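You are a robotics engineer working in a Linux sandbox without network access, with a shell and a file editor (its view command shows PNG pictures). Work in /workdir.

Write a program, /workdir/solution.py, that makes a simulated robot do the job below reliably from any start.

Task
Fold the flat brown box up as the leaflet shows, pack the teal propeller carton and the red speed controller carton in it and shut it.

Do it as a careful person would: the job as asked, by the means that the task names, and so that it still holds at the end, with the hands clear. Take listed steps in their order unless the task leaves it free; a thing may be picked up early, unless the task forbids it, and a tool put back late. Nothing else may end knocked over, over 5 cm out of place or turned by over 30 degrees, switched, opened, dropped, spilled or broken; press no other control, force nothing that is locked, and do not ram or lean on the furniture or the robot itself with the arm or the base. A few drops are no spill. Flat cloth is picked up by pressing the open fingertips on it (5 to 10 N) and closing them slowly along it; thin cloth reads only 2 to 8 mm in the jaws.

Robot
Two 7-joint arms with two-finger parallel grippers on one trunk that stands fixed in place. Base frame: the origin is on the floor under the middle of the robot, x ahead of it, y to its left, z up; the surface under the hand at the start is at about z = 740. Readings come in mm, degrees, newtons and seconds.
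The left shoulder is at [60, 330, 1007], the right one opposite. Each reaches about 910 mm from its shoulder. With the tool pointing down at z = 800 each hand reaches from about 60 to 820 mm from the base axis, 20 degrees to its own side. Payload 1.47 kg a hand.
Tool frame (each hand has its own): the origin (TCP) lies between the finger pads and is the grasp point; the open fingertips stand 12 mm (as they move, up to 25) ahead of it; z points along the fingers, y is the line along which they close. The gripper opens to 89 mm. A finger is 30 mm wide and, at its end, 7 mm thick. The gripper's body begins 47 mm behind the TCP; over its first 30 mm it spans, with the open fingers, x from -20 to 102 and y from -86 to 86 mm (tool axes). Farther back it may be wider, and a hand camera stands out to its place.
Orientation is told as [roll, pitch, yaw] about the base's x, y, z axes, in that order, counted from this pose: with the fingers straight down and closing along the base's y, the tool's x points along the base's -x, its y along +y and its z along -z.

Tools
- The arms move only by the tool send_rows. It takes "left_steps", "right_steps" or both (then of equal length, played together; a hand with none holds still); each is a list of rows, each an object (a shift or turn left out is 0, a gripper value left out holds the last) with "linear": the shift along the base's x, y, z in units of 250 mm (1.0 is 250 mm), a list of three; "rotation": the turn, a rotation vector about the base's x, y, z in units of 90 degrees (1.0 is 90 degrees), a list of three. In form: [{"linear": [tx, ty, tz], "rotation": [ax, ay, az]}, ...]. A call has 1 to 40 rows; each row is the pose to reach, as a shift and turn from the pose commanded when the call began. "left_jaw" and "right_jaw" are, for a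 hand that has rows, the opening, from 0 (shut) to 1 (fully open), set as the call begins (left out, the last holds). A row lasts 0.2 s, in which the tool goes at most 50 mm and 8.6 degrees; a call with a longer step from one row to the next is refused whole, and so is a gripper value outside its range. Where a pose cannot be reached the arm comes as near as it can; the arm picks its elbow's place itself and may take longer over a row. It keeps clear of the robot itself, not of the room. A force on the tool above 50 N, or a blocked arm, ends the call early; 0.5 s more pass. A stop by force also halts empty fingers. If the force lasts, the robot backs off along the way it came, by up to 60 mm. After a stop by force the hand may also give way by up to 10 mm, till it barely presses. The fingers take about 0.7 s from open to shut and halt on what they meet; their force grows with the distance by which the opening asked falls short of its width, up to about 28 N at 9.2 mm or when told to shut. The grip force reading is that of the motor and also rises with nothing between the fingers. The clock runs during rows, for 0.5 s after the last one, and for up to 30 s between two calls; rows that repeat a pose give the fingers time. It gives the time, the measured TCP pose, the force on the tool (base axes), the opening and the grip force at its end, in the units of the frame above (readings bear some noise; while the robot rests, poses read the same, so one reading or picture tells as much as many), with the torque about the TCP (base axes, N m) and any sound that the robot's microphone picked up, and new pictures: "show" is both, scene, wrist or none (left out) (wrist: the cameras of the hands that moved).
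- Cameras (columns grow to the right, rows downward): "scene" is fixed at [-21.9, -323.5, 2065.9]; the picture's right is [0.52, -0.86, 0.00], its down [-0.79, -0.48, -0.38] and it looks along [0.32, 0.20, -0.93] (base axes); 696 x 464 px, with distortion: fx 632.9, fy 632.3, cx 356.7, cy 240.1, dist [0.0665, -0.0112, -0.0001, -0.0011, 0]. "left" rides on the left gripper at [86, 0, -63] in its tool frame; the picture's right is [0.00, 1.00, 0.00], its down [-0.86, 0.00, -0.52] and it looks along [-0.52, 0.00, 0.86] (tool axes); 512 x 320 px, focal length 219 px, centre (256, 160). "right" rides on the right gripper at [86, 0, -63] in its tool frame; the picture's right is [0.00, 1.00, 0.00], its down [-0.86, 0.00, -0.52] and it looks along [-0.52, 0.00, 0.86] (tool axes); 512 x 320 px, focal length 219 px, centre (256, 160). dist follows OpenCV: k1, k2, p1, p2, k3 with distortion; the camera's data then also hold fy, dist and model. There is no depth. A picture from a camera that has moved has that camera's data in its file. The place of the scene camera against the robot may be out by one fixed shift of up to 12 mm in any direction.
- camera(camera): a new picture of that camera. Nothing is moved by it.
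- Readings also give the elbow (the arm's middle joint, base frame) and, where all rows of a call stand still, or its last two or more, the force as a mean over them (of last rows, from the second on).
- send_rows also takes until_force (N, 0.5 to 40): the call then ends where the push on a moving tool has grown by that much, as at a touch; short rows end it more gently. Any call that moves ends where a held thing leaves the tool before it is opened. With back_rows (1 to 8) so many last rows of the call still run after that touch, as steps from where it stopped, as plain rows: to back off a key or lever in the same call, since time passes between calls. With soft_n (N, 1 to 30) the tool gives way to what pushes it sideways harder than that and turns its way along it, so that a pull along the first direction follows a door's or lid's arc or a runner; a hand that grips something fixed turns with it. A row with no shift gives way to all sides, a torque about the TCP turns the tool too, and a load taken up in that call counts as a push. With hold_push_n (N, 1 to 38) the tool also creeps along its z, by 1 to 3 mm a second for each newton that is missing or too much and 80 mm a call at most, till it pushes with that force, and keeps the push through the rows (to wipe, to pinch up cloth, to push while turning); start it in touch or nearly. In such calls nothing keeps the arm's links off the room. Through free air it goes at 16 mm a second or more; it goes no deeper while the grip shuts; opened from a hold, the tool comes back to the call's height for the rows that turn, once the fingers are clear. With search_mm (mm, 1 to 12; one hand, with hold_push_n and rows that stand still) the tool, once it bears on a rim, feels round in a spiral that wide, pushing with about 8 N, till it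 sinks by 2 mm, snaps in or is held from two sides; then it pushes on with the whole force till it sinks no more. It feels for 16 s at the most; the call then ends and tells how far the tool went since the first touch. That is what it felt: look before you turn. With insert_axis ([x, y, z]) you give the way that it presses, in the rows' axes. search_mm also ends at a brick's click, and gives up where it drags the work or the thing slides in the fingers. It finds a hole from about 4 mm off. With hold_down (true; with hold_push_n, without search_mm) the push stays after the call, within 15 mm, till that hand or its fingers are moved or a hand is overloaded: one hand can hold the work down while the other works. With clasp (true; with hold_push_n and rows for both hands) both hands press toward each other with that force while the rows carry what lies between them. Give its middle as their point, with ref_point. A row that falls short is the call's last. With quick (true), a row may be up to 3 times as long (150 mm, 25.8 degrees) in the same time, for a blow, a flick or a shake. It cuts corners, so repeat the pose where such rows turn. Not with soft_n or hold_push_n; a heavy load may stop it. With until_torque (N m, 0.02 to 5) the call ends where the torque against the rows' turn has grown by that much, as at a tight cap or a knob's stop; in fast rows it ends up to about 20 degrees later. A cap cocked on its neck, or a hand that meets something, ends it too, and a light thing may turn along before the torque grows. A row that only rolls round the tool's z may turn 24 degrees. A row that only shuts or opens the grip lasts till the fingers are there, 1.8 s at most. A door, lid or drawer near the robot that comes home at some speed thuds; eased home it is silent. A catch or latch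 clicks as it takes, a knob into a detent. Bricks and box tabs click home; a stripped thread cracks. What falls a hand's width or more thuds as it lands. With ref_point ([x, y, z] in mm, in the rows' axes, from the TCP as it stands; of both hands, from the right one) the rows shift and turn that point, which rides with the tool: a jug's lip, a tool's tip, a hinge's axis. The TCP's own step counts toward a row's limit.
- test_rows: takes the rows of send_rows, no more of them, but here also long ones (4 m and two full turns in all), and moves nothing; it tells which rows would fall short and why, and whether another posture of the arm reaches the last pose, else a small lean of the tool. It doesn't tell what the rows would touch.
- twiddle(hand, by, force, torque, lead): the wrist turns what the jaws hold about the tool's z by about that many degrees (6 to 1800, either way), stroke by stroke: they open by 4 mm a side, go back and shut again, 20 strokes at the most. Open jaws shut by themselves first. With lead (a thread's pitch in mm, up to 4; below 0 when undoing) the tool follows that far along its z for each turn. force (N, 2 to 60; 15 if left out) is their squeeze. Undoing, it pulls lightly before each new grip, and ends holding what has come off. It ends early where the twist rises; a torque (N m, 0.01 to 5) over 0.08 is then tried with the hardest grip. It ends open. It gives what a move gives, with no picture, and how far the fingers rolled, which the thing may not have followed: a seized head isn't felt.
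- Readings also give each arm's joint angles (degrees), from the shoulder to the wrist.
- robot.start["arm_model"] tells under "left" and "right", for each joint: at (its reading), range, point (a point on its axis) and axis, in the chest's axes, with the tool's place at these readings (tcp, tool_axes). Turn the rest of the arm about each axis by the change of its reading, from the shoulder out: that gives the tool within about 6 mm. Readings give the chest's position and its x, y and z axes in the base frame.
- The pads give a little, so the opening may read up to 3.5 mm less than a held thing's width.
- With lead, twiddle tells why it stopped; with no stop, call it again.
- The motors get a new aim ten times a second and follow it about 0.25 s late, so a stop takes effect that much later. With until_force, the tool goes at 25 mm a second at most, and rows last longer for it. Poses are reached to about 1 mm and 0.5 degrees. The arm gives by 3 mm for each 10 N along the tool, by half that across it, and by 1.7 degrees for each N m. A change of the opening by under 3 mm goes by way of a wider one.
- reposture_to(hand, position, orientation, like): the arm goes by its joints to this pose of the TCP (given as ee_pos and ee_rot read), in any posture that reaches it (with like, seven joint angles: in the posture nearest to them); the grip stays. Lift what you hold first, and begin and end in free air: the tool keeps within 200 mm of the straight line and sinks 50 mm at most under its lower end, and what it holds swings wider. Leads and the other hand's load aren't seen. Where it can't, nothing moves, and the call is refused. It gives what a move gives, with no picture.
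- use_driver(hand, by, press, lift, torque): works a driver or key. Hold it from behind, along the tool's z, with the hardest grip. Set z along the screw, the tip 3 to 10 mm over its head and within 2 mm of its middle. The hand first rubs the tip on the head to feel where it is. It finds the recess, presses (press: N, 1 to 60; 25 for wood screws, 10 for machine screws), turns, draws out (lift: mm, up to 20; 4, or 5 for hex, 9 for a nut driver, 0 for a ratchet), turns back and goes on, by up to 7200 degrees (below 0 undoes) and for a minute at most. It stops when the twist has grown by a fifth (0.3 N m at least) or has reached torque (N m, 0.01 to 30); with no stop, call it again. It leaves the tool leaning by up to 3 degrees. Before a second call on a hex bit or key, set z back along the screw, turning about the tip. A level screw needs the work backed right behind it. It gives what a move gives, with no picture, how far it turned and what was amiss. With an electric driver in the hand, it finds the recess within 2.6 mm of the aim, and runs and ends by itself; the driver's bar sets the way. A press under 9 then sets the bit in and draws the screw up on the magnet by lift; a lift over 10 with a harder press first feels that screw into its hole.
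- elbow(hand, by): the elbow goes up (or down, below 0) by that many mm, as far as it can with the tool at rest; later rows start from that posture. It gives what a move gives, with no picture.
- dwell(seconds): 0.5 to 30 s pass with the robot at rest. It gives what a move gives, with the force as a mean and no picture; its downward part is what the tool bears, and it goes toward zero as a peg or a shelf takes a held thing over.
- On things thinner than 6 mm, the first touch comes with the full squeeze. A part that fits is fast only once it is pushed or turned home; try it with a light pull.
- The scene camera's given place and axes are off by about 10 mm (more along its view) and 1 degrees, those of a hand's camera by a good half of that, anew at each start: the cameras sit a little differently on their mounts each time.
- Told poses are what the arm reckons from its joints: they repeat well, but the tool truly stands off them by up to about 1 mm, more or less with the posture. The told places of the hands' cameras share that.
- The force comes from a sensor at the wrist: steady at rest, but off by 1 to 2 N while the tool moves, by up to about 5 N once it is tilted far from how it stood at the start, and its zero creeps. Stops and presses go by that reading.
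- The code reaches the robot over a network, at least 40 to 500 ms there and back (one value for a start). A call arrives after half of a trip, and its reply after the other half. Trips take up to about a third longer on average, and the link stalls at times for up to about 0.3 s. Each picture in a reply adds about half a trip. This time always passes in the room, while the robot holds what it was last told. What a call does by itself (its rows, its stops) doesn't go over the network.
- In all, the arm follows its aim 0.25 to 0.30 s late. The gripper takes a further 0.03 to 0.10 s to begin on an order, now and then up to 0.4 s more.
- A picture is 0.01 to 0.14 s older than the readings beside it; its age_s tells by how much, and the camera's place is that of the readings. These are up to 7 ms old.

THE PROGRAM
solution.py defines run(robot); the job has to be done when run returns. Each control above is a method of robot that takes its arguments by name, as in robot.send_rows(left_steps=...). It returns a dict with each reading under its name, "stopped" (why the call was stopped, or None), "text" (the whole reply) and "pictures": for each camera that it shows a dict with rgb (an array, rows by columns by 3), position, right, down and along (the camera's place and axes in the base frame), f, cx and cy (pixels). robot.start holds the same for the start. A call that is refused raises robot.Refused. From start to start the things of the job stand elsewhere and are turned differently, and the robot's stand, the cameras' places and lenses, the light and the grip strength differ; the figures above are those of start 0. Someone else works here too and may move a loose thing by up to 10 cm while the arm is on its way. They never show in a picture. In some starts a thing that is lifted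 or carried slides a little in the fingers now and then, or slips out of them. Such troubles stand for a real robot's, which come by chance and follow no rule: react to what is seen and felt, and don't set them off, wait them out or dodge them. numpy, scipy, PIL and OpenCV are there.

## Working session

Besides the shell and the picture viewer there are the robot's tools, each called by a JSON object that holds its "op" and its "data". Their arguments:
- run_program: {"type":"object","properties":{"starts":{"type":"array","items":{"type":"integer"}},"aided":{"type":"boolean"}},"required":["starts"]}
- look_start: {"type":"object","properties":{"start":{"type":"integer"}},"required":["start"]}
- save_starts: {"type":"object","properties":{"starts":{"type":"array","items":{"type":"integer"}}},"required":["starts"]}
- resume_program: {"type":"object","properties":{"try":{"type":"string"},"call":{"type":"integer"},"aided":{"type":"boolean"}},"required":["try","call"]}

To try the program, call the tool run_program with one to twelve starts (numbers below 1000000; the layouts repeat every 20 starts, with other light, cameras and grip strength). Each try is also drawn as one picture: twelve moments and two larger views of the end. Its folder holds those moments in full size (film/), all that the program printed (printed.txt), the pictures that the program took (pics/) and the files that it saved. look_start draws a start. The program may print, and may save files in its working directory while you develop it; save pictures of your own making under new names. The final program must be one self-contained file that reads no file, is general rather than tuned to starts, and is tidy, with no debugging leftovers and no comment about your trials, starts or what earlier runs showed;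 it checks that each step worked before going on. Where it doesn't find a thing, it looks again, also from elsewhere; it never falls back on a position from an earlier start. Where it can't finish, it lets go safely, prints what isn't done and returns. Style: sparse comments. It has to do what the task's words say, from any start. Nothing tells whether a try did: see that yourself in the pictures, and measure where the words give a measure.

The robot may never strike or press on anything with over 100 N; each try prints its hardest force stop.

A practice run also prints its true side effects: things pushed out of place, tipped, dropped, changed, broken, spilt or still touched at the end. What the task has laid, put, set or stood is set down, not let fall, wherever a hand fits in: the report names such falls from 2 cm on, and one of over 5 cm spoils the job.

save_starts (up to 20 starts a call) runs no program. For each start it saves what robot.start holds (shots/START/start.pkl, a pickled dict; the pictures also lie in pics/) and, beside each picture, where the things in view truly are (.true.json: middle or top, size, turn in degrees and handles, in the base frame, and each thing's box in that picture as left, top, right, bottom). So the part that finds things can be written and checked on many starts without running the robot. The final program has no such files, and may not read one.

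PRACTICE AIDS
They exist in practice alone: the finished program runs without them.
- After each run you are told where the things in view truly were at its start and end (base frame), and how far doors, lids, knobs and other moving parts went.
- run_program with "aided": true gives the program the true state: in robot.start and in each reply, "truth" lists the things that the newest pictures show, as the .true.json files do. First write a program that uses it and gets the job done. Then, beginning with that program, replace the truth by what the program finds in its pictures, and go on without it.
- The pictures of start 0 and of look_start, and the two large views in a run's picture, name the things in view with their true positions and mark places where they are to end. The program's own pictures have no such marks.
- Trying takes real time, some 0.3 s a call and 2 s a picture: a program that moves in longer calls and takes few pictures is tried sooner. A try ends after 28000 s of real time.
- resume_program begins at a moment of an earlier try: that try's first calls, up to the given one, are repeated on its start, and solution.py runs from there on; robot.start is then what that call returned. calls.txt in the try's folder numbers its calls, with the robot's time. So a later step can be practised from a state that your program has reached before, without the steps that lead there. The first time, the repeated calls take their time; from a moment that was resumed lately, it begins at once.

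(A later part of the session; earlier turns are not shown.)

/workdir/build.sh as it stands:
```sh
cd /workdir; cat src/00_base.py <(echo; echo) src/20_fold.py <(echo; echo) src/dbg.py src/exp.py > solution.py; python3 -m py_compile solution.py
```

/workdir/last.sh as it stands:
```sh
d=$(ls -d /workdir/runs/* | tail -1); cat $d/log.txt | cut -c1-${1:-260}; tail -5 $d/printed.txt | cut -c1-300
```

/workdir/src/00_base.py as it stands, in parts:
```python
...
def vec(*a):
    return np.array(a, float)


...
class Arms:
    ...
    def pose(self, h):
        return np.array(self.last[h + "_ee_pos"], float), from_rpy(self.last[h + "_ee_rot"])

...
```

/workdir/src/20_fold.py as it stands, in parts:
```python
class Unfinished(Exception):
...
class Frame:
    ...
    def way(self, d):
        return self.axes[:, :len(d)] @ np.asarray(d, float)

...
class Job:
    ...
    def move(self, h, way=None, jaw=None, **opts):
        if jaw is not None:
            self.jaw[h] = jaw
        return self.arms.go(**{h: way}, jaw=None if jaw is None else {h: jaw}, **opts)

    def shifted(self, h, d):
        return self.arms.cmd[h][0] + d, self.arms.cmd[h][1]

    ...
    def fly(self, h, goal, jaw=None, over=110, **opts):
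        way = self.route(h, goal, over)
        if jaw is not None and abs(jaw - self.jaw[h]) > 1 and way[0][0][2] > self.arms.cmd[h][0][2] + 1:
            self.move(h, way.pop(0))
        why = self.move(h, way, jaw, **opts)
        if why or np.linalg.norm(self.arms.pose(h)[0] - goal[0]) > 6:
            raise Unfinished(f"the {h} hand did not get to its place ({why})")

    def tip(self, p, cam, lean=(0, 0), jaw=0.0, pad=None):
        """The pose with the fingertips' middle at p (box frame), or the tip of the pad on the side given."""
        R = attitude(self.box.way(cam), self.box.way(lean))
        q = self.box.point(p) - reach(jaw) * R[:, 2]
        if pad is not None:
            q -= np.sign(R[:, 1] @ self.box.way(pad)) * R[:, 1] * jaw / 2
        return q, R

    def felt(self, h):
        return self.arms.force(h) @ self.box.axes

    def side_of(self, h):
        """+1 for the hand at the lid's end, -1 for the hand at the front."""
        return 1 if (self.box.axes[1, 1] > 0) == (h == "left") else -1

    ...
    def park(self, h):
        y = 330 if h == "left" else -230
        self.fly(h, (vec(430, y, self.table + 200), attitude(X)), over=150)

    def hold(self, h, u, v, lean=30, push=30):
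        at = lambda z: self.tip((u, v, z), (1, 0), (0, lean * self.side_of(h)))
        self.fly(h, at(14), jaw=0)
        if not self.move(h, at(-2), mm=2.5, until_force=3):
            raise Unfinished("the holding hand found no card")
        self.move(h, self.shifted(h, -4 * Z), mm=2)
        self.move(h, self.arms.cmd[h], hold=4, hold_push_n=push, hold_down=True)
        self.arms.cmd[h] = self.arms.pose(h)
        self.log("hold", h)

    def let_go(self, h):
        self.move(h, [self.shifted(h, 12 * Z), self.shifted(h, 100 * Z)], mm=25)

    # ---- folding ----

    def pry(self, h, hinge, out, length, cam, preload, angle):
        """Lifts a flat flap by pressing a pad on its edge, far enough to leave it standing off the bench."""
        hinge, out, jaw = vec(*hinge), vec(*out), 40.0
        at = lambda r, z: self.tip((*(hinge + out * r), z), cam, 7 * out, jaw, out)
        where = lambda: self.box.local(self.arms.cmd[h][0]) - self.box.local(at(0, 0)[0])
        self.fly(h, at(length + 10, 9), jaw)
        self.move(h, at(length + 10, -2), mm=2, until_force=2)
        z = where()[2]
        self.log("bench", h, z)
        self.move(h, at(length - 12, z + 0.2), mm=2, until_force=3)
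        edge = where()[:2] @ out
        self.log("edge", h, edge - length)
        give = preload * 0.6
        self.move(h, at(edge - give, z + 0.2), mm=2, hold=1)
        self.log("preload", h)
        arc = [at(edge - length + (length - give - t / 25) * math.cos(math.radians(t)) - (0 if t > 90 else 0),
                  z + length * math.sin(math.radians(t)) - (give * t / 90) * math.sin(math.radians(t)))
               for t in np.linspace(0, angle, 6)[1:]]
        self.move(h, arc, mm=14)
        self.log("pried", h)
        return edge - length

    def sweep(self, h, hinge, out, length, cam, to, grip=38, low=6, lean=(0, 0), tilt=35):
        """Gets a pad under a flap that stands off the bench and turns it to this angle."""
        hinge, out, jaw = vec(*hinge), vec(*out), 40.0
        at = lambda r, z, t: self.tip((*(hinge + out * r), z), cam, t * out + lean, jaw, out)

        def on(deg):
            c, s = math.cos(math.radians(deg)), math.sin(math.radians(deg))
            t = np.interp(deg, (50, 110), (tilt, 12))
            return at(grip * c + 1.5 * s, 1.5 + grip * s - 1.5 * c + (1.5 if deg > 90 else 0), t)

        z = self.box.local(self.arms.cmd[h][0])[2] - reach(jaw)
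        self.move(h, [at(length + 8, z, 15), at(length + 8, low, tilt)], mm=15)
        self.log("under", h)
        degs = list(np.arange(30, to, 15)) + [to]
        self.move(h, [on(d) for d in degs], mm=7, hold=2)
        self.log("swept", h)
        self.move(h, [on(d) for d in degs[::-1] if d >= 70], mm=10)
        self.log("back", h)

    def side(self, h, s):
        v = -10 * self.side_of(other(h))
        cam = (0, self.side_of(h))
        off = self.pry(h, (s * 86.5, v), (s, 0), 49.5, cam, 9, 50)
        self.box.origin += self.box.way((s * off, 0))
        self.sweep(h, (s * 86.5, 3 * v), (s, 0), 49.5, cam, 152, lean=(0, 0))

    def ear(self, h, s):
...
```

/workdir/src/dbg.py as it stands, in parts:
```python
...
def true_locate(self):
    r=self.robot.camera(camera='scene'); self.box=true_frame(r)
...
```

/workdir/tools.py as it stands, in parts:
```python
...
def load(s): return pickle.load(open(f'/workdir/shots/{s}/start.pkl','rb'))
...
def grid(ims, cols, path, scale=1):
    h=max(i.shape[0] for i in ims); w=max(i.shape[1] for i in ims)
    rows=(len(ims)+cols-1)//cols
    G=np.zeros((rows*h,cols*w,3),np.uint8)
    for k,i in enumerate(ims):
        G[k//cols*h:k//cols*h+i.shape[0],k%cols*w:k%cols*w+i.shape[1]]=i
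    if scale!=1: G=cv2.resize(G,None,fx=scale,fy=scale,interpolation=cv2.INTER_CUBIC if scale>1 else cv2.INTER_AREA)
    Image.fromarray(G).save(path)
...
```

```bash
cd /workdir; cat src/dbg.py; cat src/exp.py; cat tools.py; ls runs runs/014* tmp | head -100
```

```text
SHORT={'left side':'sL','right side':'sR','left front ear':'efL','right front ear':'efR','left back ear':'ebL','right back ear':'ebR','front wall':'fw','wall top':'top','inner wall':'in','back wall':'bw','lid':'lid','left lid wing':'wL','right lid wing':'wR','lid flap':'flap'}
def things(r): return {t['name'].replace('flat brown box ',''):t for t in r.get('truth',[])}
def angles(r):
    T=things(r); return ' '.join(f"{s}={T[k]['now']:.0f}" for k,s in SHORT.items() if k in T and abs(T[k]['now'])>=1)
def true_frame(r):
    T=things(r); b=T['flat brown box']; c=vec(*b['centre']); c[2]=740
    return Frame(c,turn(Z,b['yaw'])@Y)
def notes(r): return [l[:170] for l in r['text'].split('\n') if any(w in l for w in ('short','leant','sound','click','heard'))]
def f1(v): return '['+' '.join(f'{x:.1f}' for x in v)+']'
def _log(self,tag,h,*more):
    r=self.arms.last; p,R=self.arms.pose(h); b=things(r).get('flat brown box')
    n=getattr(self.robot,'_n','')
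    print(f"{r['t']:.0f}s",tag,h[0],*[f'{m:.1f}' if isinstance(m,float) else m for m in more],(r['stopped'] or '')[:7],f1(self.box.local(p+reach(self.arms.width(h))*R[:,2])),'F',f1(self.felt(h)),angles(r),
          *((f1(self.box.local(b['centre'])[:2]),round((b['yaw']-math.degrees(math.atan2(-self.box.axes[0,1],self.box.axes[1,1]))+180)%360-180),b['tilt'] or '') if b else ()),*notes(r))
Job.log=_log
def true_locate(self):
    r=self.robot.camera(camera='scene'); self.box=true_frame(r)
def quiet(f):
    import io,contextlib,traceback
    def g(robot):
        buf=io.StringIO()
        try:
            with contextlib.redirect_stdout(buf):
                try: f(robot)
                except Exception: print(traceback.format_exc()[-700:])
        finally:
            open("log.txt","w").write(buf.getvalue())
    return g
@quiet
def run(robot):
    j=Job(robot); j.table=740.; true_locate(j)
    j.park('right')
    j.drag(Frame((480,200,740),-Y))
    j.park('left'); true_locate(j)
    j.hold('right',0,22); true_locate(j)
    j.side('left',-1)
    j.side('left',1)
    true_locate(j)
    j.ear('left',-1)
    j.ear('left',1)
    robot.camera(camera='scene')
import pickle, json, numpy as np, cv2
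from PIL import Image
def load(s): return pickle.load(open(f'/workdir/shots/{s}/start.pkl','rb'))
def truth(s):
    T={}
    for c in ('scene','left','right'):
        for t in json.load(open(f'/workdir/shots/{s}/pics/000_{c}.true.json'))['things']:
            T.setdefault(t['name'],t)
    return T
def grid(ims, cols, path, scale=1):
    h=max(i.shape[0] for i in ims); w=max(i.shape[1] for i in ims)
    rows=(len(ims)+cols-1)//cols
    G=np.zeros((rows*h,cols*w,3),np.uint8)
    for k,i in enumerate(ims):
        G[k//cols*h:k//cols*h+i.shape[0],k%cols*w:k%cols*w+i.shape[1]]=i
    if scale!=1: G=cv2.resize(G,None,fx=scale,fy=scale,interpolation=cv2.INTER_CUBIC if scale>1 else cv2.INTER_AREA)
    Image.fromarray(G).save(path)
def pic(path):
    c=json.load(open(path.replace('.png','.json'))); c={k:(np.array(v) if isinstance(v,list) else v) for k,v in c.items()}
    c['rgb']=np.array(Image.open(path).convert('RGB')); return c
def project(c,P):
    d=np.asarray(P,float)-c['position']; z=d@c['along']; x=d@c['right']/z; y=d@c['down']/z
    if 'dist' in c:
        k1,k2,p1,p2,k3=c['dist']; r=x*x+y*y; g=1+k1*r+k2*r*r+k3*r**3
        x,y=x*g+2*p1*x*y+p2*(r+2*x*x), y*g+p1*(r+2*y*y)+2*p2*x*y
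    return np.stack([c['f']*x+c['cx'], c.get('fy',c['f'])*y+c['cy']],-1)
runs:
002_start0
003_start8
004_start8
005_start6
006_start11
007_start11
008_start11
009_start13
010_start13
011_start13
012_start13
013_start13
014_start13

runs/014_start13:
calls.txt
film
film.png
log.txt
pics
printed.txt
solution.py

tmp:
a.png
b.png
```

View /workdir/start0/pics/000_scene.png

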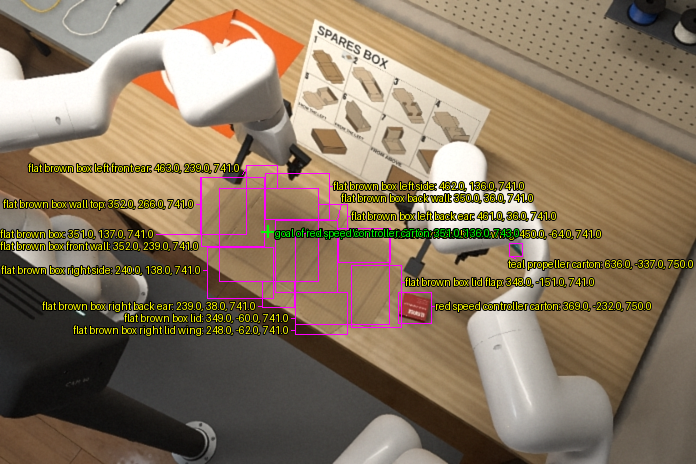

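```bash
cd /workdir; python3 -c "
import json
T=json.load(open('shots/13/pics/000_scene.true.json'))
for t in T['things']: print(t)
print([k for k in T if k!='things'])
"; ls runs/003_start8/pics runs/002_start0/pics; cat runs/014_start13/log.txt
```

```text
{'name': 'flat brown box', 'centre': [502.0, 211.0, 741.0], 'size': [173.0, 153.0, 3.0], 'yaw': 170.0, 'tilt': 0, 'foot_top_z': [740.0, 743.0], 'box': [166, 220, 285, 342]}
{'name': 'teal propeller carton', 'centre': [611.0, -291.0, 750.0], 'size': [90.0, 40.0, 20.0], 'yaw': -89.0, 'tilt': 0, 'foot_top_z': [740.0, 760.0], 'box': [506, 204, 566, 232]}
{'name': 'flat brown box inside', 'top': [502.0, 209.0, 743.0], 'size': [146.0, 116.0], 'yaw': 170.0}
{'name': 'red speed controller carton', 'centre': [605.0, -165.0, 750.0], 'size': [58.0, 50.0, 20.0], 'yaw': 109.0, 'tilt': 0, 'foot_top_z': [740.0, 760.0], 'box': [437, 200, 482, 241]}
{'name': 'flat brown box right side', 'centre': [392.0, 230.0, 741.0], 'moves': 'turns', 'axis': [0.17, 0.99, 0.0], 'pivot': [417.0, 225.0, 741.0], 'now': 0.0, 'shut_open': [90.0, 0.0], 'box': [159, 323, 260, 372]}
{'name': 'flat brown box right back ear', 'centre': [375.0, 130.0, 741.0], 'handles': [[376.0, 109.0, 741.0]], 'moves': 'turns', 'axis': [-0.99, 0.17, 0.0], 'pivot': [379.0, 158.0, 741.0], 'now': 0.0, 'shut_open': [90.0, 0.0], 'box': [252, 343, 293, 375]}
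{'name': 'flat brown box back wall', 'centre': [484.0, 111.0, 741.0], 'moves': 'turns', 'axis': [-0.99, 0.17, 0.0], 'pivot': [489.0, 135.0, 741.0], 'now': -0.0, 'shut_open': [90.0, 0.0], 'box': [261, 237, 315, 347]}
{'name': 'flat brown box right front ear', 'centre': [410.0, 331.0, 741.0], 'handles': [[418.0, 352.0, 741.0]], 'moves': 'turns', 'axis': [0.99, -0.17, 0.0], 'pivot': [404.0, 302.0, 741.0], 'now': -0.0, 'shut_open': [90.0, 0.0], 'box': [136, 320, 168, 353]}
{'name': 'flat brown box lid flap', 'centre': [452.0, -74.0, 741.0], 'handles': [[450.0, -87.0, 741.0]], 'moves': 'turns', 'axis': [-0.99, 0.17, 0.0], 'pivot': [456.0, -54.0, 741.0], 'now': 0.0, 'shut_open': [90.0, 0.0], 'box': [382, 264, 423, 358]}
{'name': 'flat brown box front wall', 'centre': [519.0, 310.0, 741.0], 'moves': 'turns', 'axis': [0.99, -0.17, 0.0], 'pivot': [515.0, 286.0, 741.0], 'now': -0.0, 'shut_open': [90.0, 0.0], 'box': [148, 214, 195, 323]}
{'name': 'flat brown box wall top', 'centre': [524.0, 338.0, 741.0], 'moves': 'turns', 'axis': [0.99, -0.17, 0.0], 'pivot': [523.0, 334.0, 741.0], 'now': -0.0, 'shut_open': [90.0, 0.0], 'box': [159, 216, 166, 228]}
{'name': 'flat brown box right lid wing', 'centre': [368.0, 30.0, 741.0], 'handles': [[352.0, 22.0, 741.0]], 'moves': 'turns', 'axis': [0.17, 0.99, 0.0], 'pivot': [387.0, 30.0, 741.0], 'now': 0.0, 'shut_open': [90.0, 0.0], 'box': [296, 344, 378, 385]}
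{'name': 'flat brown box inner wall', 'centre': [529.0, 365.0, 741.0], 'handles': [[532.0, 381.0, 741.0]], 'moves': 'turns', 'axis': [0.99, -0.17, 0.0], 'pivot': [525.0, 341.0, 741.0], 'now': 0.0, 'shut_open': [90.0, 0.0], 'box': [129, 212, 162, 225]}
{'name': 'flat brown box lid', 'centre': [468.0, 16.0, 741.0], 'moves': 'turns', 'axis': [-0.99, 0.17, 0.0], 'pivot': [480.0, 87.0, 741.0], 'now': 0.0, 'shut_open': [90.0, 0.0], 'box': [292, 245, 400, 362]}
{'name': 'flat brown box left side', 'centre': [611.0, 191.0, 741.0], 'moves': 'turns', 'axis': [-0.17, -0.99, 0.0], 'pivot': [587.0, 196.0, 741.0], 'now': 0.0, 'shut_open': [90.0, 0.0], 'box': [197, 193, 291, 237]}
{'name': 'flat brown box left back ear', 'centre': [594.0, 92.0, 741.0], 'handles': [[581.0, 73.0, 741.0]], 'moves': 'turns', 'axis': [-0.99, 0.17, 0.0], 'pivot': [599.0, 119.0, 741.0], 'now': 0.0, 'shut_open': [90.0, 0.0], 'box': [284, 210, 322, 241]}
['time_s']
runs/002_start0/pics:
000_left.json
000_left.png
000_right.json
000_right.png
000_scene.json
000_scene.png
002_left.json
002_left.png
003_left.json
003_left.png
005_left.json
005_left.png
006_left.json
006_left.png
007_left.json
007_left.png
009_left.json
009_left.png
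010_left.json
010_left.png
011_left.json
011_left.png
013_left.json
013_left.png
014_left.json
014_left.png
015_left.json
015_left.png
018_scene.json
018_scene.png

runs/003_start8/pics:
000_left.json
000_left.png
000_right.json
000_right.png
000_scene.json
000_scene.png
001_left.json
001_left.png
001_right.json
001_right.png
001_scene.json
001_scene.png
002_left.json
002_left.png
002_right.json
002_right.png
002_scene.json
002_scene.png
003_left.json
003_left.png
003_right.json
003_right.png
003_scene.json
003_scene.png
004_left.json
004_left.png
004_right.json
004_right.png
004_scene.json
004_scene.png
22s dragged l  [3.6 0.4 2.6] F [2.1 -1.2 8.5]  [11.0 -4.0] -7 
38s hold r  [4.3 11.3 3.3] F [-2.8 7.9 23.8]  [3.7 -10.5] 0 
45s bench l 0.7 stopped [-128.4 -9.4 3.1] F [0.4 -0.1 0.2]  [0.7 -2.1] 0 
46s edge l 10.0 stopped [-128.3 -9.2 3.2] F [0.3 -0.1 0.3]  [0.7 -2.1] 0 
48s preload l  [-122.4 -9.9 3.5] F [0.1 -0.0 0.2]  [0.7 -2.1] 0 
51s pried l  [-104.9 -10.6 38.1] F [0.2 -0.1 0.3]  [0.7 -2.1] 0 
55s under l  [-128.8 -30.5 16.5] F [0.6 -0.4 0.7]  [10.7 -2.1] 0 
60s swept l  [-35.7 -30.6 25.4] F [0.1 -0.0 0.3]  [11.7 -2.2] 0 
63s back l  [-81.3 -30.2 45.7] F [0.1 -0.0 0.5]  [11.6 -3.2] 0 
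68s bench l 3.7 stopped [125.3 -9.7 6.1] F [0.1 0.1 -0.4]  [11.6 -3.2] 0 
71s edge l -12.0  [103.3 -10.8 6.1] F [0.8 -0.6 1.1]  [11.6 -3.2] 0 
73s preload l  [97.8 -10.3 6.3] F [0.3 0.9 0.9]  [11.6 -3.2] 0 
74s pried l  [80.8 -10.9 41.7] F [0.0 0.0 0.1]  [11.6 -3.2] 0 
77s under l  [126.3 -30.2 17.9] F [0.7 -0.2 -0.3]  [23.6 -3.2] 0 
82s swept l  [32.8 -30.2 26.0] F [0.5 0.0 0.0]  [23.6 -3.2] 0 
85s back l  [78.6 -30.5 46.2] F [0.4 0.1 -0.3]  [23.6 -3.2] 0 
92s ear1 l  [-75.9 -108.0 15.5] F [0.2 0.2 0.1]  [0.0 0.0] 0 
93s ear2 l  [-78.1 -99.9 15.4] F [0.2 0.2 -0.1]  [0.0 0.0] 0 
96s ear3 l  [-84.9 -41.8 15.9] F [0.2 0.3 0.2]  [-0.1 -1.0] 0 
98s ear4 l 0.0  [-86.1 -41.8 16.4] F [0.1 -0.0 0.0]  [-0.1 -1.0] 0 
101s ear5 l  [-77.7 -43.6 80.1] F [-0.1 0.4 -0.5]  [-0.1 -1.0] 0 
107s ear1 l  [73.6 -107.6 15.7] F [0.1 -0.1 0.1]  [-0.1 -1.0] 0 
108s ear2 l  [75.0 -99.8 15.9] F [0.1 0.3 -0.3]  [-0.1 -1.0] 0 
111s ear3 l  [82.1 -41.6 15.9] F [0.2 0.1 0.2]  [-0.1 -1.0] 0 
113s ear4 l 0.0  [84.1 -41.4 16.4] F [0.1 -0.1 -0.3]  [-0.1 -1.0] 0 
116s ear5 l  [75.8 -43.5 80.2] F [0.5 -0.3 -0.2]  [-0.1 -1.0] 0 
```

```bash
cd /workdir; python3 -c "
from tools import *
import glob
ims=[np.array(Image.open(p).convert('RGB')) for p in sorted(glob.glob('runs/002_start0/pics/0*_left.png'))]
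grid(ims[1:],3,'tmp/a.png',0.8)
"
```

```text
(no output)
```

View /workdir/tmp/a.png

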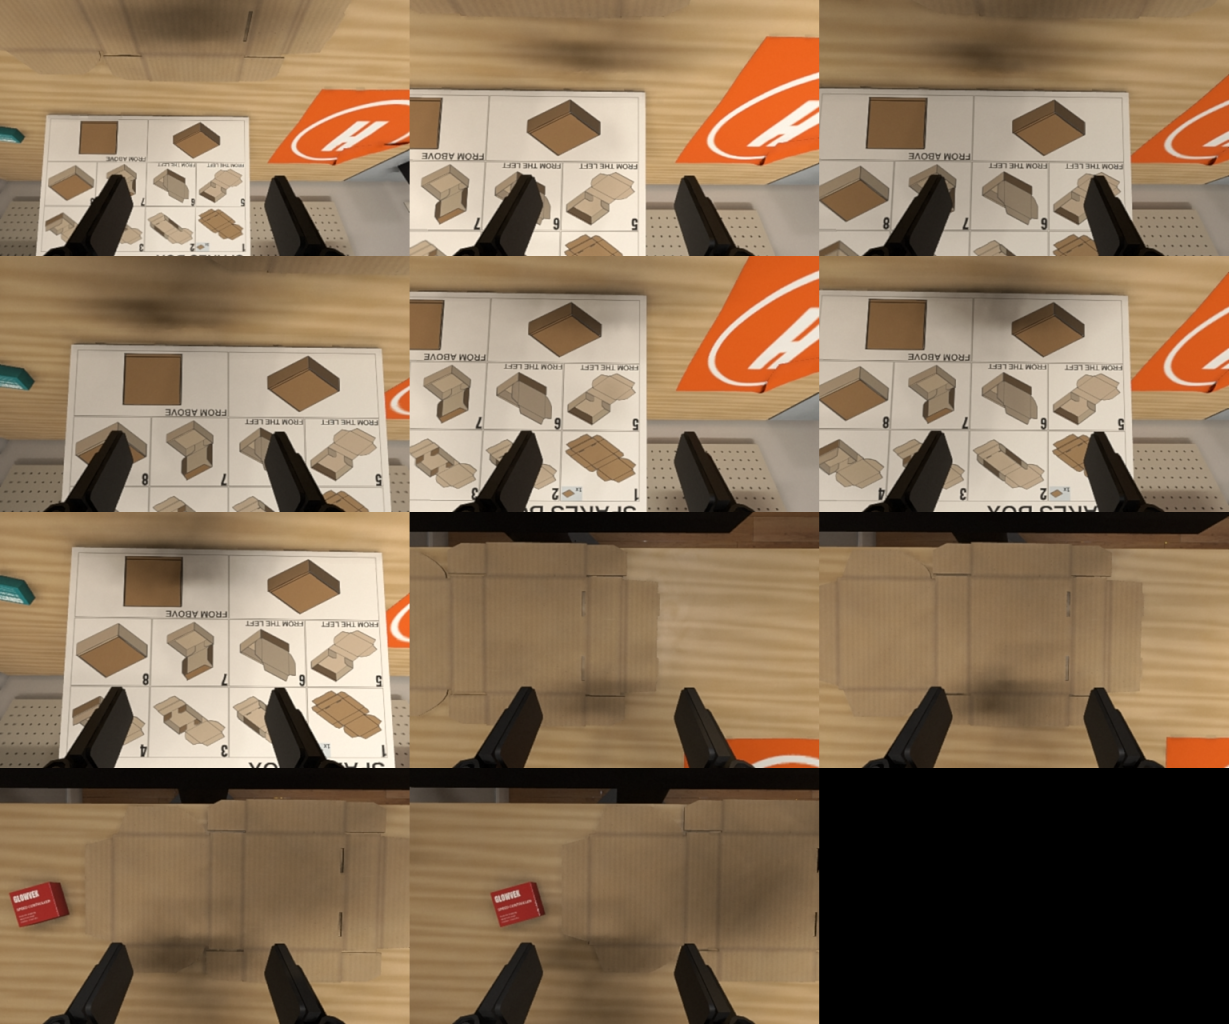

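```bash
cd /workdir; python3 -c "
from tools import *
a=np.array(Image.open('runs/002_start0/pics/010_left.png').convert('RGB'))[::-1,::-1]
b=np.array(Image.open('runs/002_start0/pics/005_left.png').convert('RGB'))[::-1,::-1]
grid([a[40:300,:440],b[0:260,160:512]],1,'tmp/a.png',2.4)
"
```

```text
(no output)
```

View /workdir/tmp/a.png

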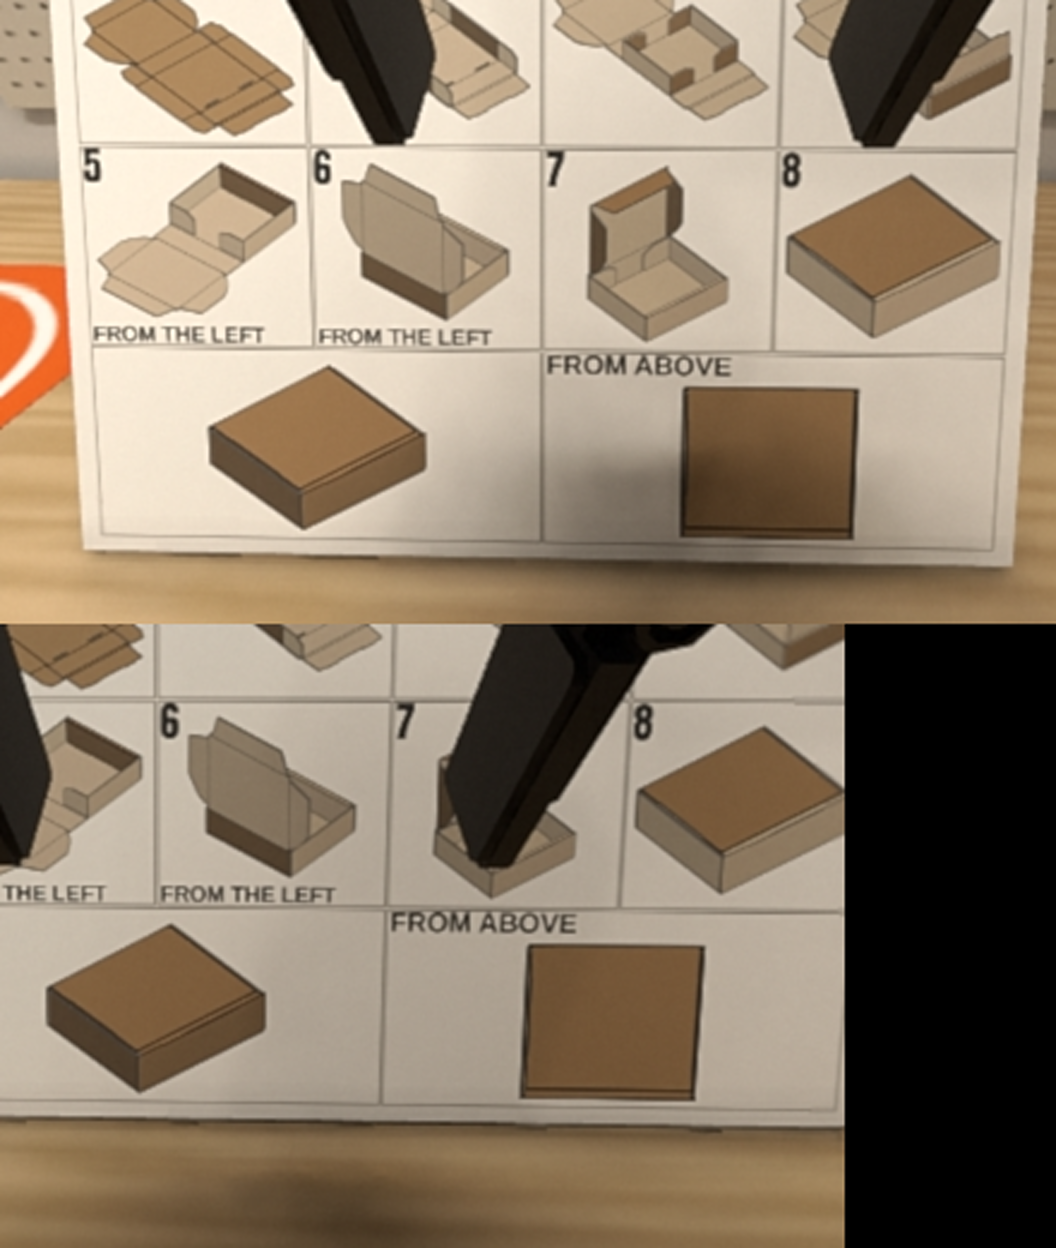

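```bash
cd /workdir; python3 - <<'E'
import re
s=open('src/20_fold.py').read()
a=s.index("    def hold(self"); b=s.index("    def let_go")
s=s[:a]+'''    def hold(self, h, u, v, lean=30, push=30):
        e = self.side_of(h)
        at = lambda dv, z: self.tip((u, v + e * dv, z), (1, 0), (0, lean * e))
        self.fly(h, at(0, 14), jaw=0)
        if not self.move(h, at(0, -2), mm=2.5, until_force=3):
            raise Unfinished("the holding hand found no card")
        self.log("touch", h)
        self.move(h, self.shifted(h, self.box.way((0, e * lean / 6, -push * 0.36))), mm=4)
        self.log("press", h)
        self.move(h, self.arms.cmd[h], hold=4, hold_push_n=push, hold_down=True)
        self.arms.cmd[h] = self.arms.pose(h)
        self.log("hold", h)

'''+s[b:]
a=s.index("    def pry(self"); b=s.index("    def sweep")
s=s[:a]+'''    def pry(self, h, hinge, out, length, cam, preload, angle):
        """Lifts a flat flap by pressing a pad on its edge, far enough to leave it standing off the bench."""
        hinge, out, jaw = vec(*hinge), vec(*out), 40.0
        at = lambda r, z: self.tip((*(hinge + out * r), z), cam, 7 * out, jaw, out)
        self.fly(h, at(length + 8, 7), jaw)
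        free = self.felt(h)
        self.move(h, at(length + 8, -3), mm=2, until_force=2)
        z = (self.arms.pose(h)[0] - at(length + 8, 0)[0])[2]
        self.log("bench", h, z)
        r, push = length + 2, 0.0
        while push < preload - 1.5 and r > length - 16:
            r -= min(5.0, max(1.5, (preload - push) * 0.6))
            self.move(h, at(r, z), mm=3, hold=2)
            push = (self.felt(h) - free)[:2] @ out
            self.log("preload", h, r - length, push)
        give = push * 0.6
        edge = r + give - length
        arc = [at(edge + (length - give - t / 25) * math.cos(math.radians(t)),
                  z + (length - give * t / 90) * math.sin(math.radians(t))) for t in np.linspace(0, angle, 6)[1:]]
        self.move(h, arc, mm=14)
        self.log("pried", h)
        return edge

'''+s[b:]
s=s.replace("        self.box.origin += self.box.way((s * off, 0))\n","        true_locate(self)\n")
open('src/20_fold.py','w').write(s)
E
cat > src/exp.py <<'E'
@quiet
def run(robot):
    j=Job(robot); j.table=740.; true_locate(j)
    j.park('right')
    j.hold('right',0,12); true_locate(j)
    j.side('left',-1)
    j.side('left',1)
    true_locate(j)
    j.ear('left',-1)
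    j.ear('left',1)
    robot.camera(camera='scene')
E
bash build.sh
```

```text
(no output)
```

{"op": "run_program", "data": {"starts": [13], "aided": true}}

```text
start 13: the program ran to its end; ended at 76 s after 32 calls; force stops 0; side effects: spares box is still touched; picture: runs/015_start13/film.png
truly, at the start (base frame, mm): flat brown box middle [502.0, 211.0, 741.0], turned 170.0 degrees; teal propeller carton middle [611.0, -291.0, 750.0], turned -89.0 degrees; flat brown box inside top [502.0, 209.0, 743.0], turned 170.0 degrees; red speed controller carton middle [605.0, -165.0, 750.0], turned 109.0 degrees; flat brown box right side middle [392.0, 230.0, 741.0], turned to 0.0 degrees (shut 90.0, open 0.0); flat brown box right back ear middle [375.0, 130.0, 741.0], turned to 0.0 degrees (shut 90.0, open 0.0); flat brown box back wall middle [484.0, 111.0, 741.0], turned to -0.0 degrees (shut 90.0, open 0.0); flat brown box right front ear middle [410.0, 331.0, 741.0], turned to -0.0 degrees (shut 90.0, open 0.0); flat brown box lid flap middle [452.0, -74.0, 741.0], turned to 0.0 degrees (shut 90.0, open 0.0); flat brown box front wall middle [519.0, 310.0, 741.0], turned to -0.0 degrees (shut 90.0, open 0.0); flat brown box wall top middle [524.0, 338.0, 741.0], turned to -0.0 degrees (shut 90.0, open 0.0); flat brown box right lid wing middle [368.0, 30.0, 741.0], turned to 0.0 degrees (shut 90.0, open 0.0); flat brown box inner wall middle [529.0, 365.0, 741.0], turned to 0.0 degrees (shut 90.0, open 0.0); flat brown box lid middle [468.0, 16.0, 741.0], turned to 0.0 degrees (shut 90.0, open 0.0); flat brown box left side middle [611.0, 191.0, 741.0], turned to 0.0 degrees (shut 90.0, open 0.0); flat brown box left back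 ear middle [594.0, 92.0, 741.0], turned to 0.0 degrees (shut 90.0, open 0.0)
truly, at the end (base frame, mm): flat brown box middle [509.0, 218.0, 741.0], turned 170.0 degrees; teal propeller carton middle [611.0, -291.0, 750.0], turned -89.0 degrees; flat brown box inside top [509.0, 217.0, 743.0], turned 170.0 degrees; red speed controller carton middle [605.0, -165.0, 750.0], turned 109.0 degrees; flat brown box right front ear middle [418.0, 338.0, 742.0], turned to -0.0 degrees (shut 90.0, open 0.0); flat brown box back wall middle [491.0, 118.0, 741.0], turned to 0.2 degrees (shut 90.0, open 0.0); flat brown box left side middle [618.0, 199.0, 745.0], turned to 8.0 degrees (shut 90.0, open 0.0); flat brown box right side middle [400.0, 238.0, 741.0], turned to 0.1 degrees (shut 90.0, open 0.0); flat brown box front wall middle [527.0, 318.0, 742.0], turned to 0.1 degrees (shut 90.0, open 0.0); flat brown box left back ear middle [601.0, 100.0, 745.0], turned to 0.2 degrees (shut 90.0, open 0.0); flat brown box right back ear middle [382.0, 138.0, 742.0], turned to 0.2 degrees (shut 90.0, open 0.0); flat brown box wall top middle [532.0, 345.0, 742.0], turned to -0.0 degrees (shut 90.0, open 0.0); flat brown box inner wall middle [536.0, 372.0, 742.0], turned to -0.0 degrees (shut 90.0, open 0.0); flat brown box left front ear middle [636.0, 300.0, 745.0], turned to -0.0 degrees (shut 90.0, open 0.0); flat brown box lid middle [475.0, 24.0, 742.0], turned to -0.1 degrees (shut 90.0, open 0.0); flat brown box left lid wing middle [573.0, 3.0, 742.0], turned to -0.0 degrees (shut 90.0, open 0.0)
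truly, parts that move: flat brown box right side turns from 90 (shut) to 0 (open) degrees: 0 at the start, 0 to 0.1 on the way, 0.1 at the end; flat brown box right back ear turns from 90 (shut) to 0 (open) degrees: 0 at the start, 0 to 0.2 on the way, 0.2 at the end; flat brown box back wall turns from 90 (shut) to 0 (open) degrees: -0 at the start, -0 to 0.2 on the way, 0.2 at the end; flat brown box right front ear turns from 90 (shut) to 0 (open) degrees: -0 at the start, -0 to -0 on the way, -0 at the end; flat brown box lid flap turns from 90 (shut) to 0 (open) degrees: 0 at the start, 0 to 0 on the way, 0 at the end; flat brown box front wall turns from 90 (shut) to 0 (open) degrees: -0 at the start, -0 to 0.1 on the way, 0.1 at the end; flat brown box wall top turns from 90 (shut) to 0 (open) degrees: -0 at the start, -0 to -0 on the way, -0 at the end; flat brown box right lid wing turns from 90 (shut) to 0 (open) degrees: 0 at the start, 0 to 0 on the way, 0 at the end
```

```bash
cd /workdir; bash last.sh
```

```text
14s touch r stopped [0.4 11.9 4.9] F [0.6 -0.9 0.4]  [0.0 0.0] 0 
15s press r  [0.0 12.2 4.0] F [-0.6 -3.9 10.3]  [0.2 1.0] 0 
17s hold r  [3.8 6.3 3.0] F [-4.5 8.9 28.4]  [4.2 -4.8] 0 
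30s bench l 1.0 stopped [-124.1 -9.8 3.3] F [0.2 -0.1 0.0]  [-0.2 -1.0] 0 
32s preload l -3.0 3.8  [-114.8 -10.3 3.1] F [-3.4 0.3 2.0]  [-0.2 -1.0] 0 
34s preload l -6.1 6.9  [-114.3 -10.6 2.6] F [-6.5 -0.9 4.0]  [-0.2 -1.0] 0 
36s preload l -7.6 8.8  [-113.8 -10.6 2.7] F [-8.3 -0.6 5.5]  [0.6 -2.1] 0 
38s pried l  [-90.8 -10.7 38.7] F [0.1 -0.2 0.0]  [1.6 -2.3] 0 
40s under l  [-127.6 -30.2 17.2] F [0.5 -0.6 0.9]  [0.0 0.0] 0 
46s swept l  [-34.3 -30.3 26.4] F [0.1 -0.0 0.2]  [0.0 0.0] 0 
49s back l  [-79.3 -30.4 46.2] F [0.1 -0.5 0.4]  [0.0 0.0] 0 
54s bench l 0.8 stopped [124.1 -9.5 3.2] F [0.1 -0.0 0.0]  [-0.2 -1.0] 0 
56s preload l -3.0 3.1  [114.7 -10.4 3.9] F [3.2 -0.6 -0.5] sL=1 [-0.2 -1.0] 0 
57s preload l -6.6 7.2  [114.0 -10.6 5.3] F [7.4 -0.2 -0.8] sL=3 [-0.2 -1.0] 0 
59s preload l -8.1 9.1  [113.6 -10.6 5.5] F [9.3 -0.1 -0.7] sL=3 [-0.2 -1.0] 0 
61s pried l  [90.9 -9.8 38.1] F [0.2 0.2 0.3] sL=8 [-0.2 -1.0] 0 
63s under l  [124.8 -30.2 25.5] F [0.3 -0.1 -0.3] sL=8 [0.0 0.0] 0  left hand out of reach, approached as far as the arm can: row 6 (row 6: the arm is stretched; short by 11.0 mm and 7.0 degrees)
69s swept l  [31.3 -29.7 35.7] F [0.1 -0.2 -0.1] sL=8 [0.0 0.0] 0 
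72s back l  [77.3 -30.1 54.7] F [0.5 0.3 -0.7] sL=8 [0.0 0.0] 0 
Traceback (most recent call last):
  File "solution.py", line 340, in g
    try: f(robot)
         ~^^^^^^^
  File "solution.py", line 353, in run
    j.ear('left',-1)
    ~~~~~^^^^^^^^^^^
  File "solution.py", line 288, in ear
    self.fly(h, at(52, 32), 0)
    ~~~~~~~~^^^^^^^^^^^^^^^^^^
  File "solution.py", line 194, in fly
    raise Unfinished(f"the {h} hand did not get to its place ({why})")
<run_path>.Unfinished: the left hand did not get to its place (None)
```

```bash
cd /workdir; sed -n '/^@quiet/,$p' runs/012_start13/solution.py; grep -n "def " runs/012_start13/solution.py | tail -22; cut -c1-200 runs/012_start13/log.txt
```

```text
33:def to_rpy(R):
37:def blend(a, b, s):
45:    def __init__(self, robot):
50:    def pose(self, h):
53:    def force(self, h):
56:    def width(self, h):
59:    def rows(self, h, poses):
63:    def go(self, left=None, right=None, jaw=None, mm=40.0, deg=8.0, hold=0, **opts):
94:    def reached(self, h, rows):
105:    def look(self, cam):
108:def things(r): return {t['name'].replace('flat brown box ',''):t for t in r.get('truth',[])}
109:def angles(r):
111:def true_frame(r):
119:def notes(r): return [l[:150] for l in r['text'].split('\n') if any(w in l for w in ('short','leant','sound','click','heard'))]
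120:def f1(v): return '['+' '.join(f'{x:.1f}' for x in v)+']'
121:def run(robot):
124:    def frame(z,x):
127:    def P(p): return c+B@vec(*p)-cur['R']@cur['tip'],cur['R']
128:    def st(tag,s=None,h='left'):
133:    def tilt(d): return (-math.sin(math.radians(d)),0,-math.cos(math.radians(d)))
158:def quiet(f):
160:    def g(robot):
narrow
table stopped [139.6 9.9 0.0] F [-0.2 0.3 0.0]  [0.0 0.0 1.0]
0.005555555555588398
u136  [135.3 10.4 -0.2] F [2.0 0.1 3.9]  [0.0 0.0 1.0]
u134  [135.0 9.9 -0.3] F [7.8 -0.3 9.9]  [0.0 0.0 1.0]
u132  [134.9 9.9 -0.3] F [15.1 0.0 17.7]  [0.0 0.0 1.0]
lift4  [133.9 9.4 1.6] F [3.8 0.2 -0.7] sR=2 [-0.8 -1.2 1.0]
lift7  [133.8 9.3 4.4] F [3.8 -1.1 -1.1] sR=5 [-0.8 -1.2 1.0]
lift10  [133.4 9.4 6.5] F [4.2 -0.5 -1.5] sR=6 [-1.8 -1.3 1.0]
lift13  [132.7 9.4 8.9] F [4.6 -0.7 -1.5] sR=8 [-1.8 -1.3 1.0]
lift16  [128.3 9.9 13.5] F [-0.3 0.0 -0.1]  [-1.8 -1.3 1.0]
pad
table stopped [140.6 9.5 1.8] F [-0.5 0.1 0.2]  [-1.8 -1.3 1.0]
1.7999999999999545
u136  [135.6 9.8 1.6] F [1.5 0.4 4.7]  [-1.8 -1.3 1.0]
u134  [133.7 9.7 1.6] F [0.0 -0.6 2.0]  [-1.8 -1.3 1.0]
u132  [132.8 9.8 1.5] F [3.2 -0.1 5.2]  [-1.8 -1.3 1.0]
u130  [132.4 9.8 1.3] F [6.3 0.8 4.6]  [-1.8 -1.3 1.0]
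u128  [131.8 9.6 1.0] F [9.2 0.7 8.9]  [-1.8 -1.3 1.0]
u126  [131.4 9.6 0.8] F [11.4 -1.4 8.7]  [-1.8 -1.3 1.0]
lift4  [131.5 9.5 2.0] F [9.0 -0.4 -0.2] sR=1 [-2.8 -1.5 1.0]
lift7  [130.9 9.1 4.6] F [8.9 -0.2 -0.5] sR=4 [-2.8 -1.5 1.0]
lift10  [130.3 8.9 7.6] F [8.0 -0.6 -1.0] sR=8 [-3.8 -1.7 1.0]
lift13  [129.7 8.9 9.8] F [8.8 -1.8 -1.4] sR=10 [-3.8 -1.7 1.0]
lift16  [128.8 9.0 11.7] F [8.8 -2.2 -1.5] sR=13 [-3.6 -2.7 1.0]
lift20  [127.9 8.9 14.5] F [9.7 -1.1 -1.4] sR=16 [-3.6 -2.7 1.0]
lift25  [125.9 8.9 19.2] F [9.7 -1.5 -0.5] sR=22 [-3.6 -2.7 1.0]
lift30  [123.4 9.1 23.8] F [10.1 -1.6 0.9] sR=28 [-3.6 -2.7 1.0]
lift40  [117.6 8.8 32.1] F [10.4 -0.9 3.3] sR=39 [-4.6 -2.8 1.0]
lift50  [110.1 9.1 39.3] F [9.8 -1.0 6.7] sR=52 [-4.6 -2.8 1.0]
   back  [144.2 8.7 24.7] F [-0.3 0.0 -0.1] sR=22 [-4.6 -2.8 1.0]
   back  [144.2 9.2 2.8] F [-0.1 -0.0 0.2] sR=22 [-4.6 -2.8 1.0]
push120  [124.3 9.2 8.3] F [9.3 -0.2 3.1] sR=25 [-4.6 -2.8 1.0]
   back  [134.2 9.4 9.8] F [0.1 0.1 -0.1] sR=23 [-4.6 -2.8 1.0]
push110  [113.3 8.8 19.0] F [8.3 -1.0 3.7] sR=43 [-7.7 -2.4 1.0]
   back  [134.3 8.9 9.2] F [-0.3 0.1 0.3] sR=23 [-7.7 -2.4 1.0]
push100  [102.0 9.3 24.4] F [6.0 0.4 2.6] sR=57 fw=1 [-9.7 -2.7 1.0]
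   back  [134.2 9.0 9.9] F [-0.1 0.1 0.1] sR=27 fw=1 [-9.7 -2.7 1.0]
push92  [93.5 9.3 23.9] F [4.1 0.0 1.1] sR=69 fw=1 [-9.7 -2.7 1.0]
   back  [134.3 9.3 9.9] F [0.3 -0.0 0.2] sR=33 fw=1 [-9.7 -2.7 1.0]
push85  [85.6 9.1 24.1] F [3.3 -0.5 1.6] sR=78 fw=1 [-9.7 -2.7 1.0]
   back  [134.4 8.9 9.7] F [-0.0 0.2 0.3] sR=38 fw=1 [-9.7 -2.7 1.0]
push78  [80.1 9.3 23.2] F [4.7 0.4 -0.7] sR=85 fw=1 [-9.7 -2.7 1.0]
   back  [134.6 9.0 9.4] F [-0.1 0.1 0.2] sR=43 fw=1 [-9.7 -2.7 1.0]
push70  [73.0 9.1 22.3] F [6.7 0.1 -2.1] sR=102 fw=1 [-9.7 -2.7 1.0]
   back  [134.5 8.7 9.9] F [-0.3 -0.1 0.1] sR=51 fw=1 [-9.7 -2.7 1.0]
push62  [68.8 9.3 17.6] F [17.3 -0.5 3.8] sR=108 fw=1 [-12.8 -2.3 1.0]
   back  [134.4 9.0 9.8] F [-0.1 -0.1 0.1] sR=56 fw=1 [-12.8 -2.3 1.0]
wait  [134.2 9.2 9.9] F [-0.4 0.1 0.0] sR=56 fw=1 [-12.8 -2.3 1.0]
```

```bash
cd /workdir; sed -n '121,158p' runs/012_start13/solution.py; sed -n '/^def run/,/^def quiet/p' runs/013_start13/solution.py;  cut -c1-200 runs/013_start13/log.txt
```

```text
def run(robot):
    a = Arms(robot)
    c,B=true_frame(robot.start)
    def frame(z,x):
        z=unit(B@vec(*z)); x=B@vec(*x); x=unit(x-z*(x@z)); return np.column_stack([x,np.cross(z,x),z])
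    cur={}
    def P(p): return c+B@vec(*p)-cur['R']@cur['tip'],cur['R']
    def st(tag,s=None,h='left'):
        p,R=a.pose(h); b=things(a.last).get('flat brown box')
        print(tag,(s or '')[:7],f1(B.T@(p+R@cur['tip']-c)),'F',f1(B.T@a.force(h)),angles(a.last),b and f1(B.T@(b['centre']-c)),*notes(a.last))
    robot.camera(camera='scene')
    x=(0,-1,0); V=10
    def tilt(d): return (-math.sin(math.radians(d)),0,-math.cos(math.radians(d)))
    for name,R,tip,w in (('narrow',frame(tilt(0),(1,0,0)),vec(-15.5,0,24.5),0),('pad',frame(tilt(5),x),vec(0,-30,19.7),60)):
        cur.update(R=R,tip=tip)
        print(name)
        a.go(left=(a.cmd['left'][0]+30*Z,a.cmd['left'][1]))
        a.go(left=P((141,V,12)),jaw={'left':w},hold=2)
        st('table',a.go(left=P((141,V,-5)),mm=2,until_force=2))
        z0=(B.T@(a.cmd['left'][0]+cur['R']@cur['tip']-c))[2]; print(z0)
        for u in range(136,110,-2):
            a.go(left=P((u,V,z0-0.3))); st(f'u{u}')
            if (B.T@a.force('left'))[0]>10: break
        r=49.5
        for k,ang in enumerate((4,7,10,13,16,20,25,30,40,50)):
            t=math.radians(ang)
            st(f'lift{ang}',a.go(left=P((u-0.3*k-r*(1-math.cos(t)),V,z0+r*math.sin(t))),mm=5))
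            if ang>8 and things(a.last)['right side']['now']<4: break
        if things(a.last)['right side']['now']>15: break
    else: return
    st(f'   back',a.go(left=P((145,V,25)),mm=8,hold=2))
    st(f'   back',a.go(left=P((145,V,3)),mm=8,hold=2))
    for u,z in ((120,10),(110,20),(100,25),(92,25),(85,25),(78,25),(70,25),(62,20)):
        st(f'push{u}',a.go(left=P((u,V,z)),mm=8,hold=2))
        st(f'   back',a.go(left=P((135,V,10)),mm=15,hold=2))
    a.last=robot.dwell(seconds=20); st('wait')

def quiet(f):
def run(robot):
    a = Arms(robot)
    c,B=true_frame(robot.start)
    def frame(z,x):
        z=unit(B@vec(*z)); x=B@vec(*x); x=unit(x-z*(x@z)); return np.column_stack([x,np.cross(z,x),z])
    cur={}
    def P(p): return c+B@vec(*p)-cur['R']@cur['tip'],cur['R']
    def st(tag,s=None,h='left'):
        p,R=a.pose(h); b=things(a.last).get('flat brown box')
        print(tag,(s or '')[:7],f1(B.T@(p+R@cur['tip']-c)),'F',f1(B.T@a.force(h)),angles(a.last),b and f1(B.T@(b['centre']-c)),*notes(a.last))
    robot.camera(camera='scene')
    x=(0,-1,0); V=10
    def tilt(d): return (-math.sin(math.radians(d)),0,-math.cos(math.radians(d)))
    cur.update(R=frame((-0.17,0.25,-1),x),tip=vec(0,6,24.5)); V=-35
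    a.go(left=(a.cmd['left'][0]+60*Z+B@vec(25,0,0),a.cmd['left'][1]))
    a.go(left=P((140,V,70)),jaw={'left':0})
    a.go(left=P((130,V,25)))
    def arc(d,r=40):
        t=math.radians(d); return P((86.5+r*math.cos(t)+1.5*math.sin(t),V,1.5+r*math.sin(t)-1.5*math.cos(t)+3.5))
    for top in (120,135,150,165,178,185):
        st(f'push{top}',a.go(left=[arc(d) for d in list(range(70,top,15))+[top]],mm=11,hold=1))
        st(f'   back',a.go(left=[arc(d) for d in list(range(70,top,15))[::-1]]+[P((125,V,30))],mm=15))
    st(f'push{top}',a.go(left=[arc(d) for d in list(range(70,top,15))+[top]],mm=11,hold=1))
    a.look('left'); robot.camera(camera='scene')
    a.last=robot.dwell(seconds=15); st('wait')
    st(f'   back',a.go(left=[arc(d) for d in list(range(70,top,15))[::-1]]+[P((125,V,30))],mm=15))
    a.last=robot.dwell(seconds=25); st('wait')

def quiet(f):
push120  [65.7 -34.9 41.7] F [3.1 1.7 0.9] sR=121 fw=1 [0.0 0.0 1.0]
   back  [122.8 -35.3 31.7] F [-0.4 0.7 0.7] sR=53 fw=1 [0.0 0.0 1.0]
push135  [57.2 -34.7 35.9] F [3.4 1.5 1.7] sR=134 [0.0 0.0 1.0]
   back  [122.8 -34.9 31.8] F [-0.4 0.5 0.9] sR=63 [0.0 0.0 1.0]
push150  [51.9 -35.0 30.5] F [8.1 1.6 8.7] sR=143 efR=-17 ebR=-17 [0.0 0.0 1.0]
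   back  [122.4 -35.4 31.5] F [-0.1 0.6 0.6] sR=76 efR=-6 ebR=-6 [0.0 0.0 1.0]
push165  [48.0 -35.0 24.5] F [10.7 1.3 16.0] sR=153 efR=-47 ebR=-47 [0.0 0.0 1.0]
   back  [122.5 -35.1 31.7] F [-0.5 0.7 0.6] sR=84 efR=-31 ebR=-31 [0.0 0.0 1.0]
push178  [45.0 -34.5 18.9] F [14.5 2.8 27.3] sR=162 efR=-79 ebR=-79 [0.0 0.0 1.0]
   back  [122.7 -35.5 31.8] F [-0.2 0.7 0.5] sR=90 efR=-39 ebR=-39 [0.0 0.0 1.0]
push185  [45.4 -35.1 18.2] F [19.7 3.9 43.2] sR=162 efR=-79 ebR=-79 [0.0 0.0 1.0]
   back  [122.4 -34.5 31.9] F [-0.4 0.7 0.5] sR=93 efR=-42 ebR=-42 [0.0 0.0 1.0]
push185 stopped [44.0 -35.6 21.4] F [1.3 1.6 5.4] sR=158 efR=-74 ebR=-74 [-1.0 -0.2 1.0]
wait  [44.6 -35.5 23.3] F [0.7 0.3 4.3] sR=156 efR=-66 ebR=-66 [-2.0 -0.4 1.0]
   back  [127.6 -34.4 30.6] F [-0.3 0.5 0.6] sR=94 efR=-43 ebR=-43 [-2.0 -0.4 1.0]
wait  [127.4 -34.5 29.6] F [-0.4 0.6 0.5] sR=94 efR=-43 ebR=-43 [-2.0 -0.4 1.0]
```

```bash
cd /workdir; head -20 runs/015_start13/calls.txt | cut -c1-150; python3 - <<'E'
s=open('src/20_fold.py').read()
a=s.index("        give = push * 0.6"); b=s.index("    def sweep")
s=s[:a]+'''        give = push * 0.6
        edge = r + give - length
        arc = lambda t: at(edge + (length - give - t / 25) * math.cos(math.radians(t)),
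                           z + (length - give * t / 90) * math.sin(math.radians(t)))
        for a, b, mm in ((0, 12, 1.5), (12, 30, 2.5), (30, angle, 4)):
            self.move(h, [arc(t) for t in np.linspace(a, b, 4)[1:]], mm=mm)
            self.log("pried", h, b)
        return edge

'''+s[b:]
open('src/20_fold.py','w').write(s)
E
cat > src/exp.py <<'E'
@quiet
def run(robot):
    j=Job(robot); j.table=740.; true_locate(j)
    j.side('left',-1)
    j.side('left',1)
    robot.camera(camera='scene')
E
bash build.sh
```

```text
1 0.2 s camera
2 5.4 s send_rows
3 7.3 s send_rows
4 11.7 s send_rows
5 13.8 s send_rows
6 15.3 s send_rows
7 17.1 s send_rows
8 17.5 s camera
9 24.1 s send_rows
10 28.6 s send_rows
11 30.4 s send_rows
12 32.5 s send_rows
13 34.2 s send_rows
14 35.7 s send_rows
15 37.5 s send_rows
16 37.9 s camera
17 40.2 s send_rows
18 45.7 s send_rows
19 48.6 s send_rows
20 51.6 s send_rows
```

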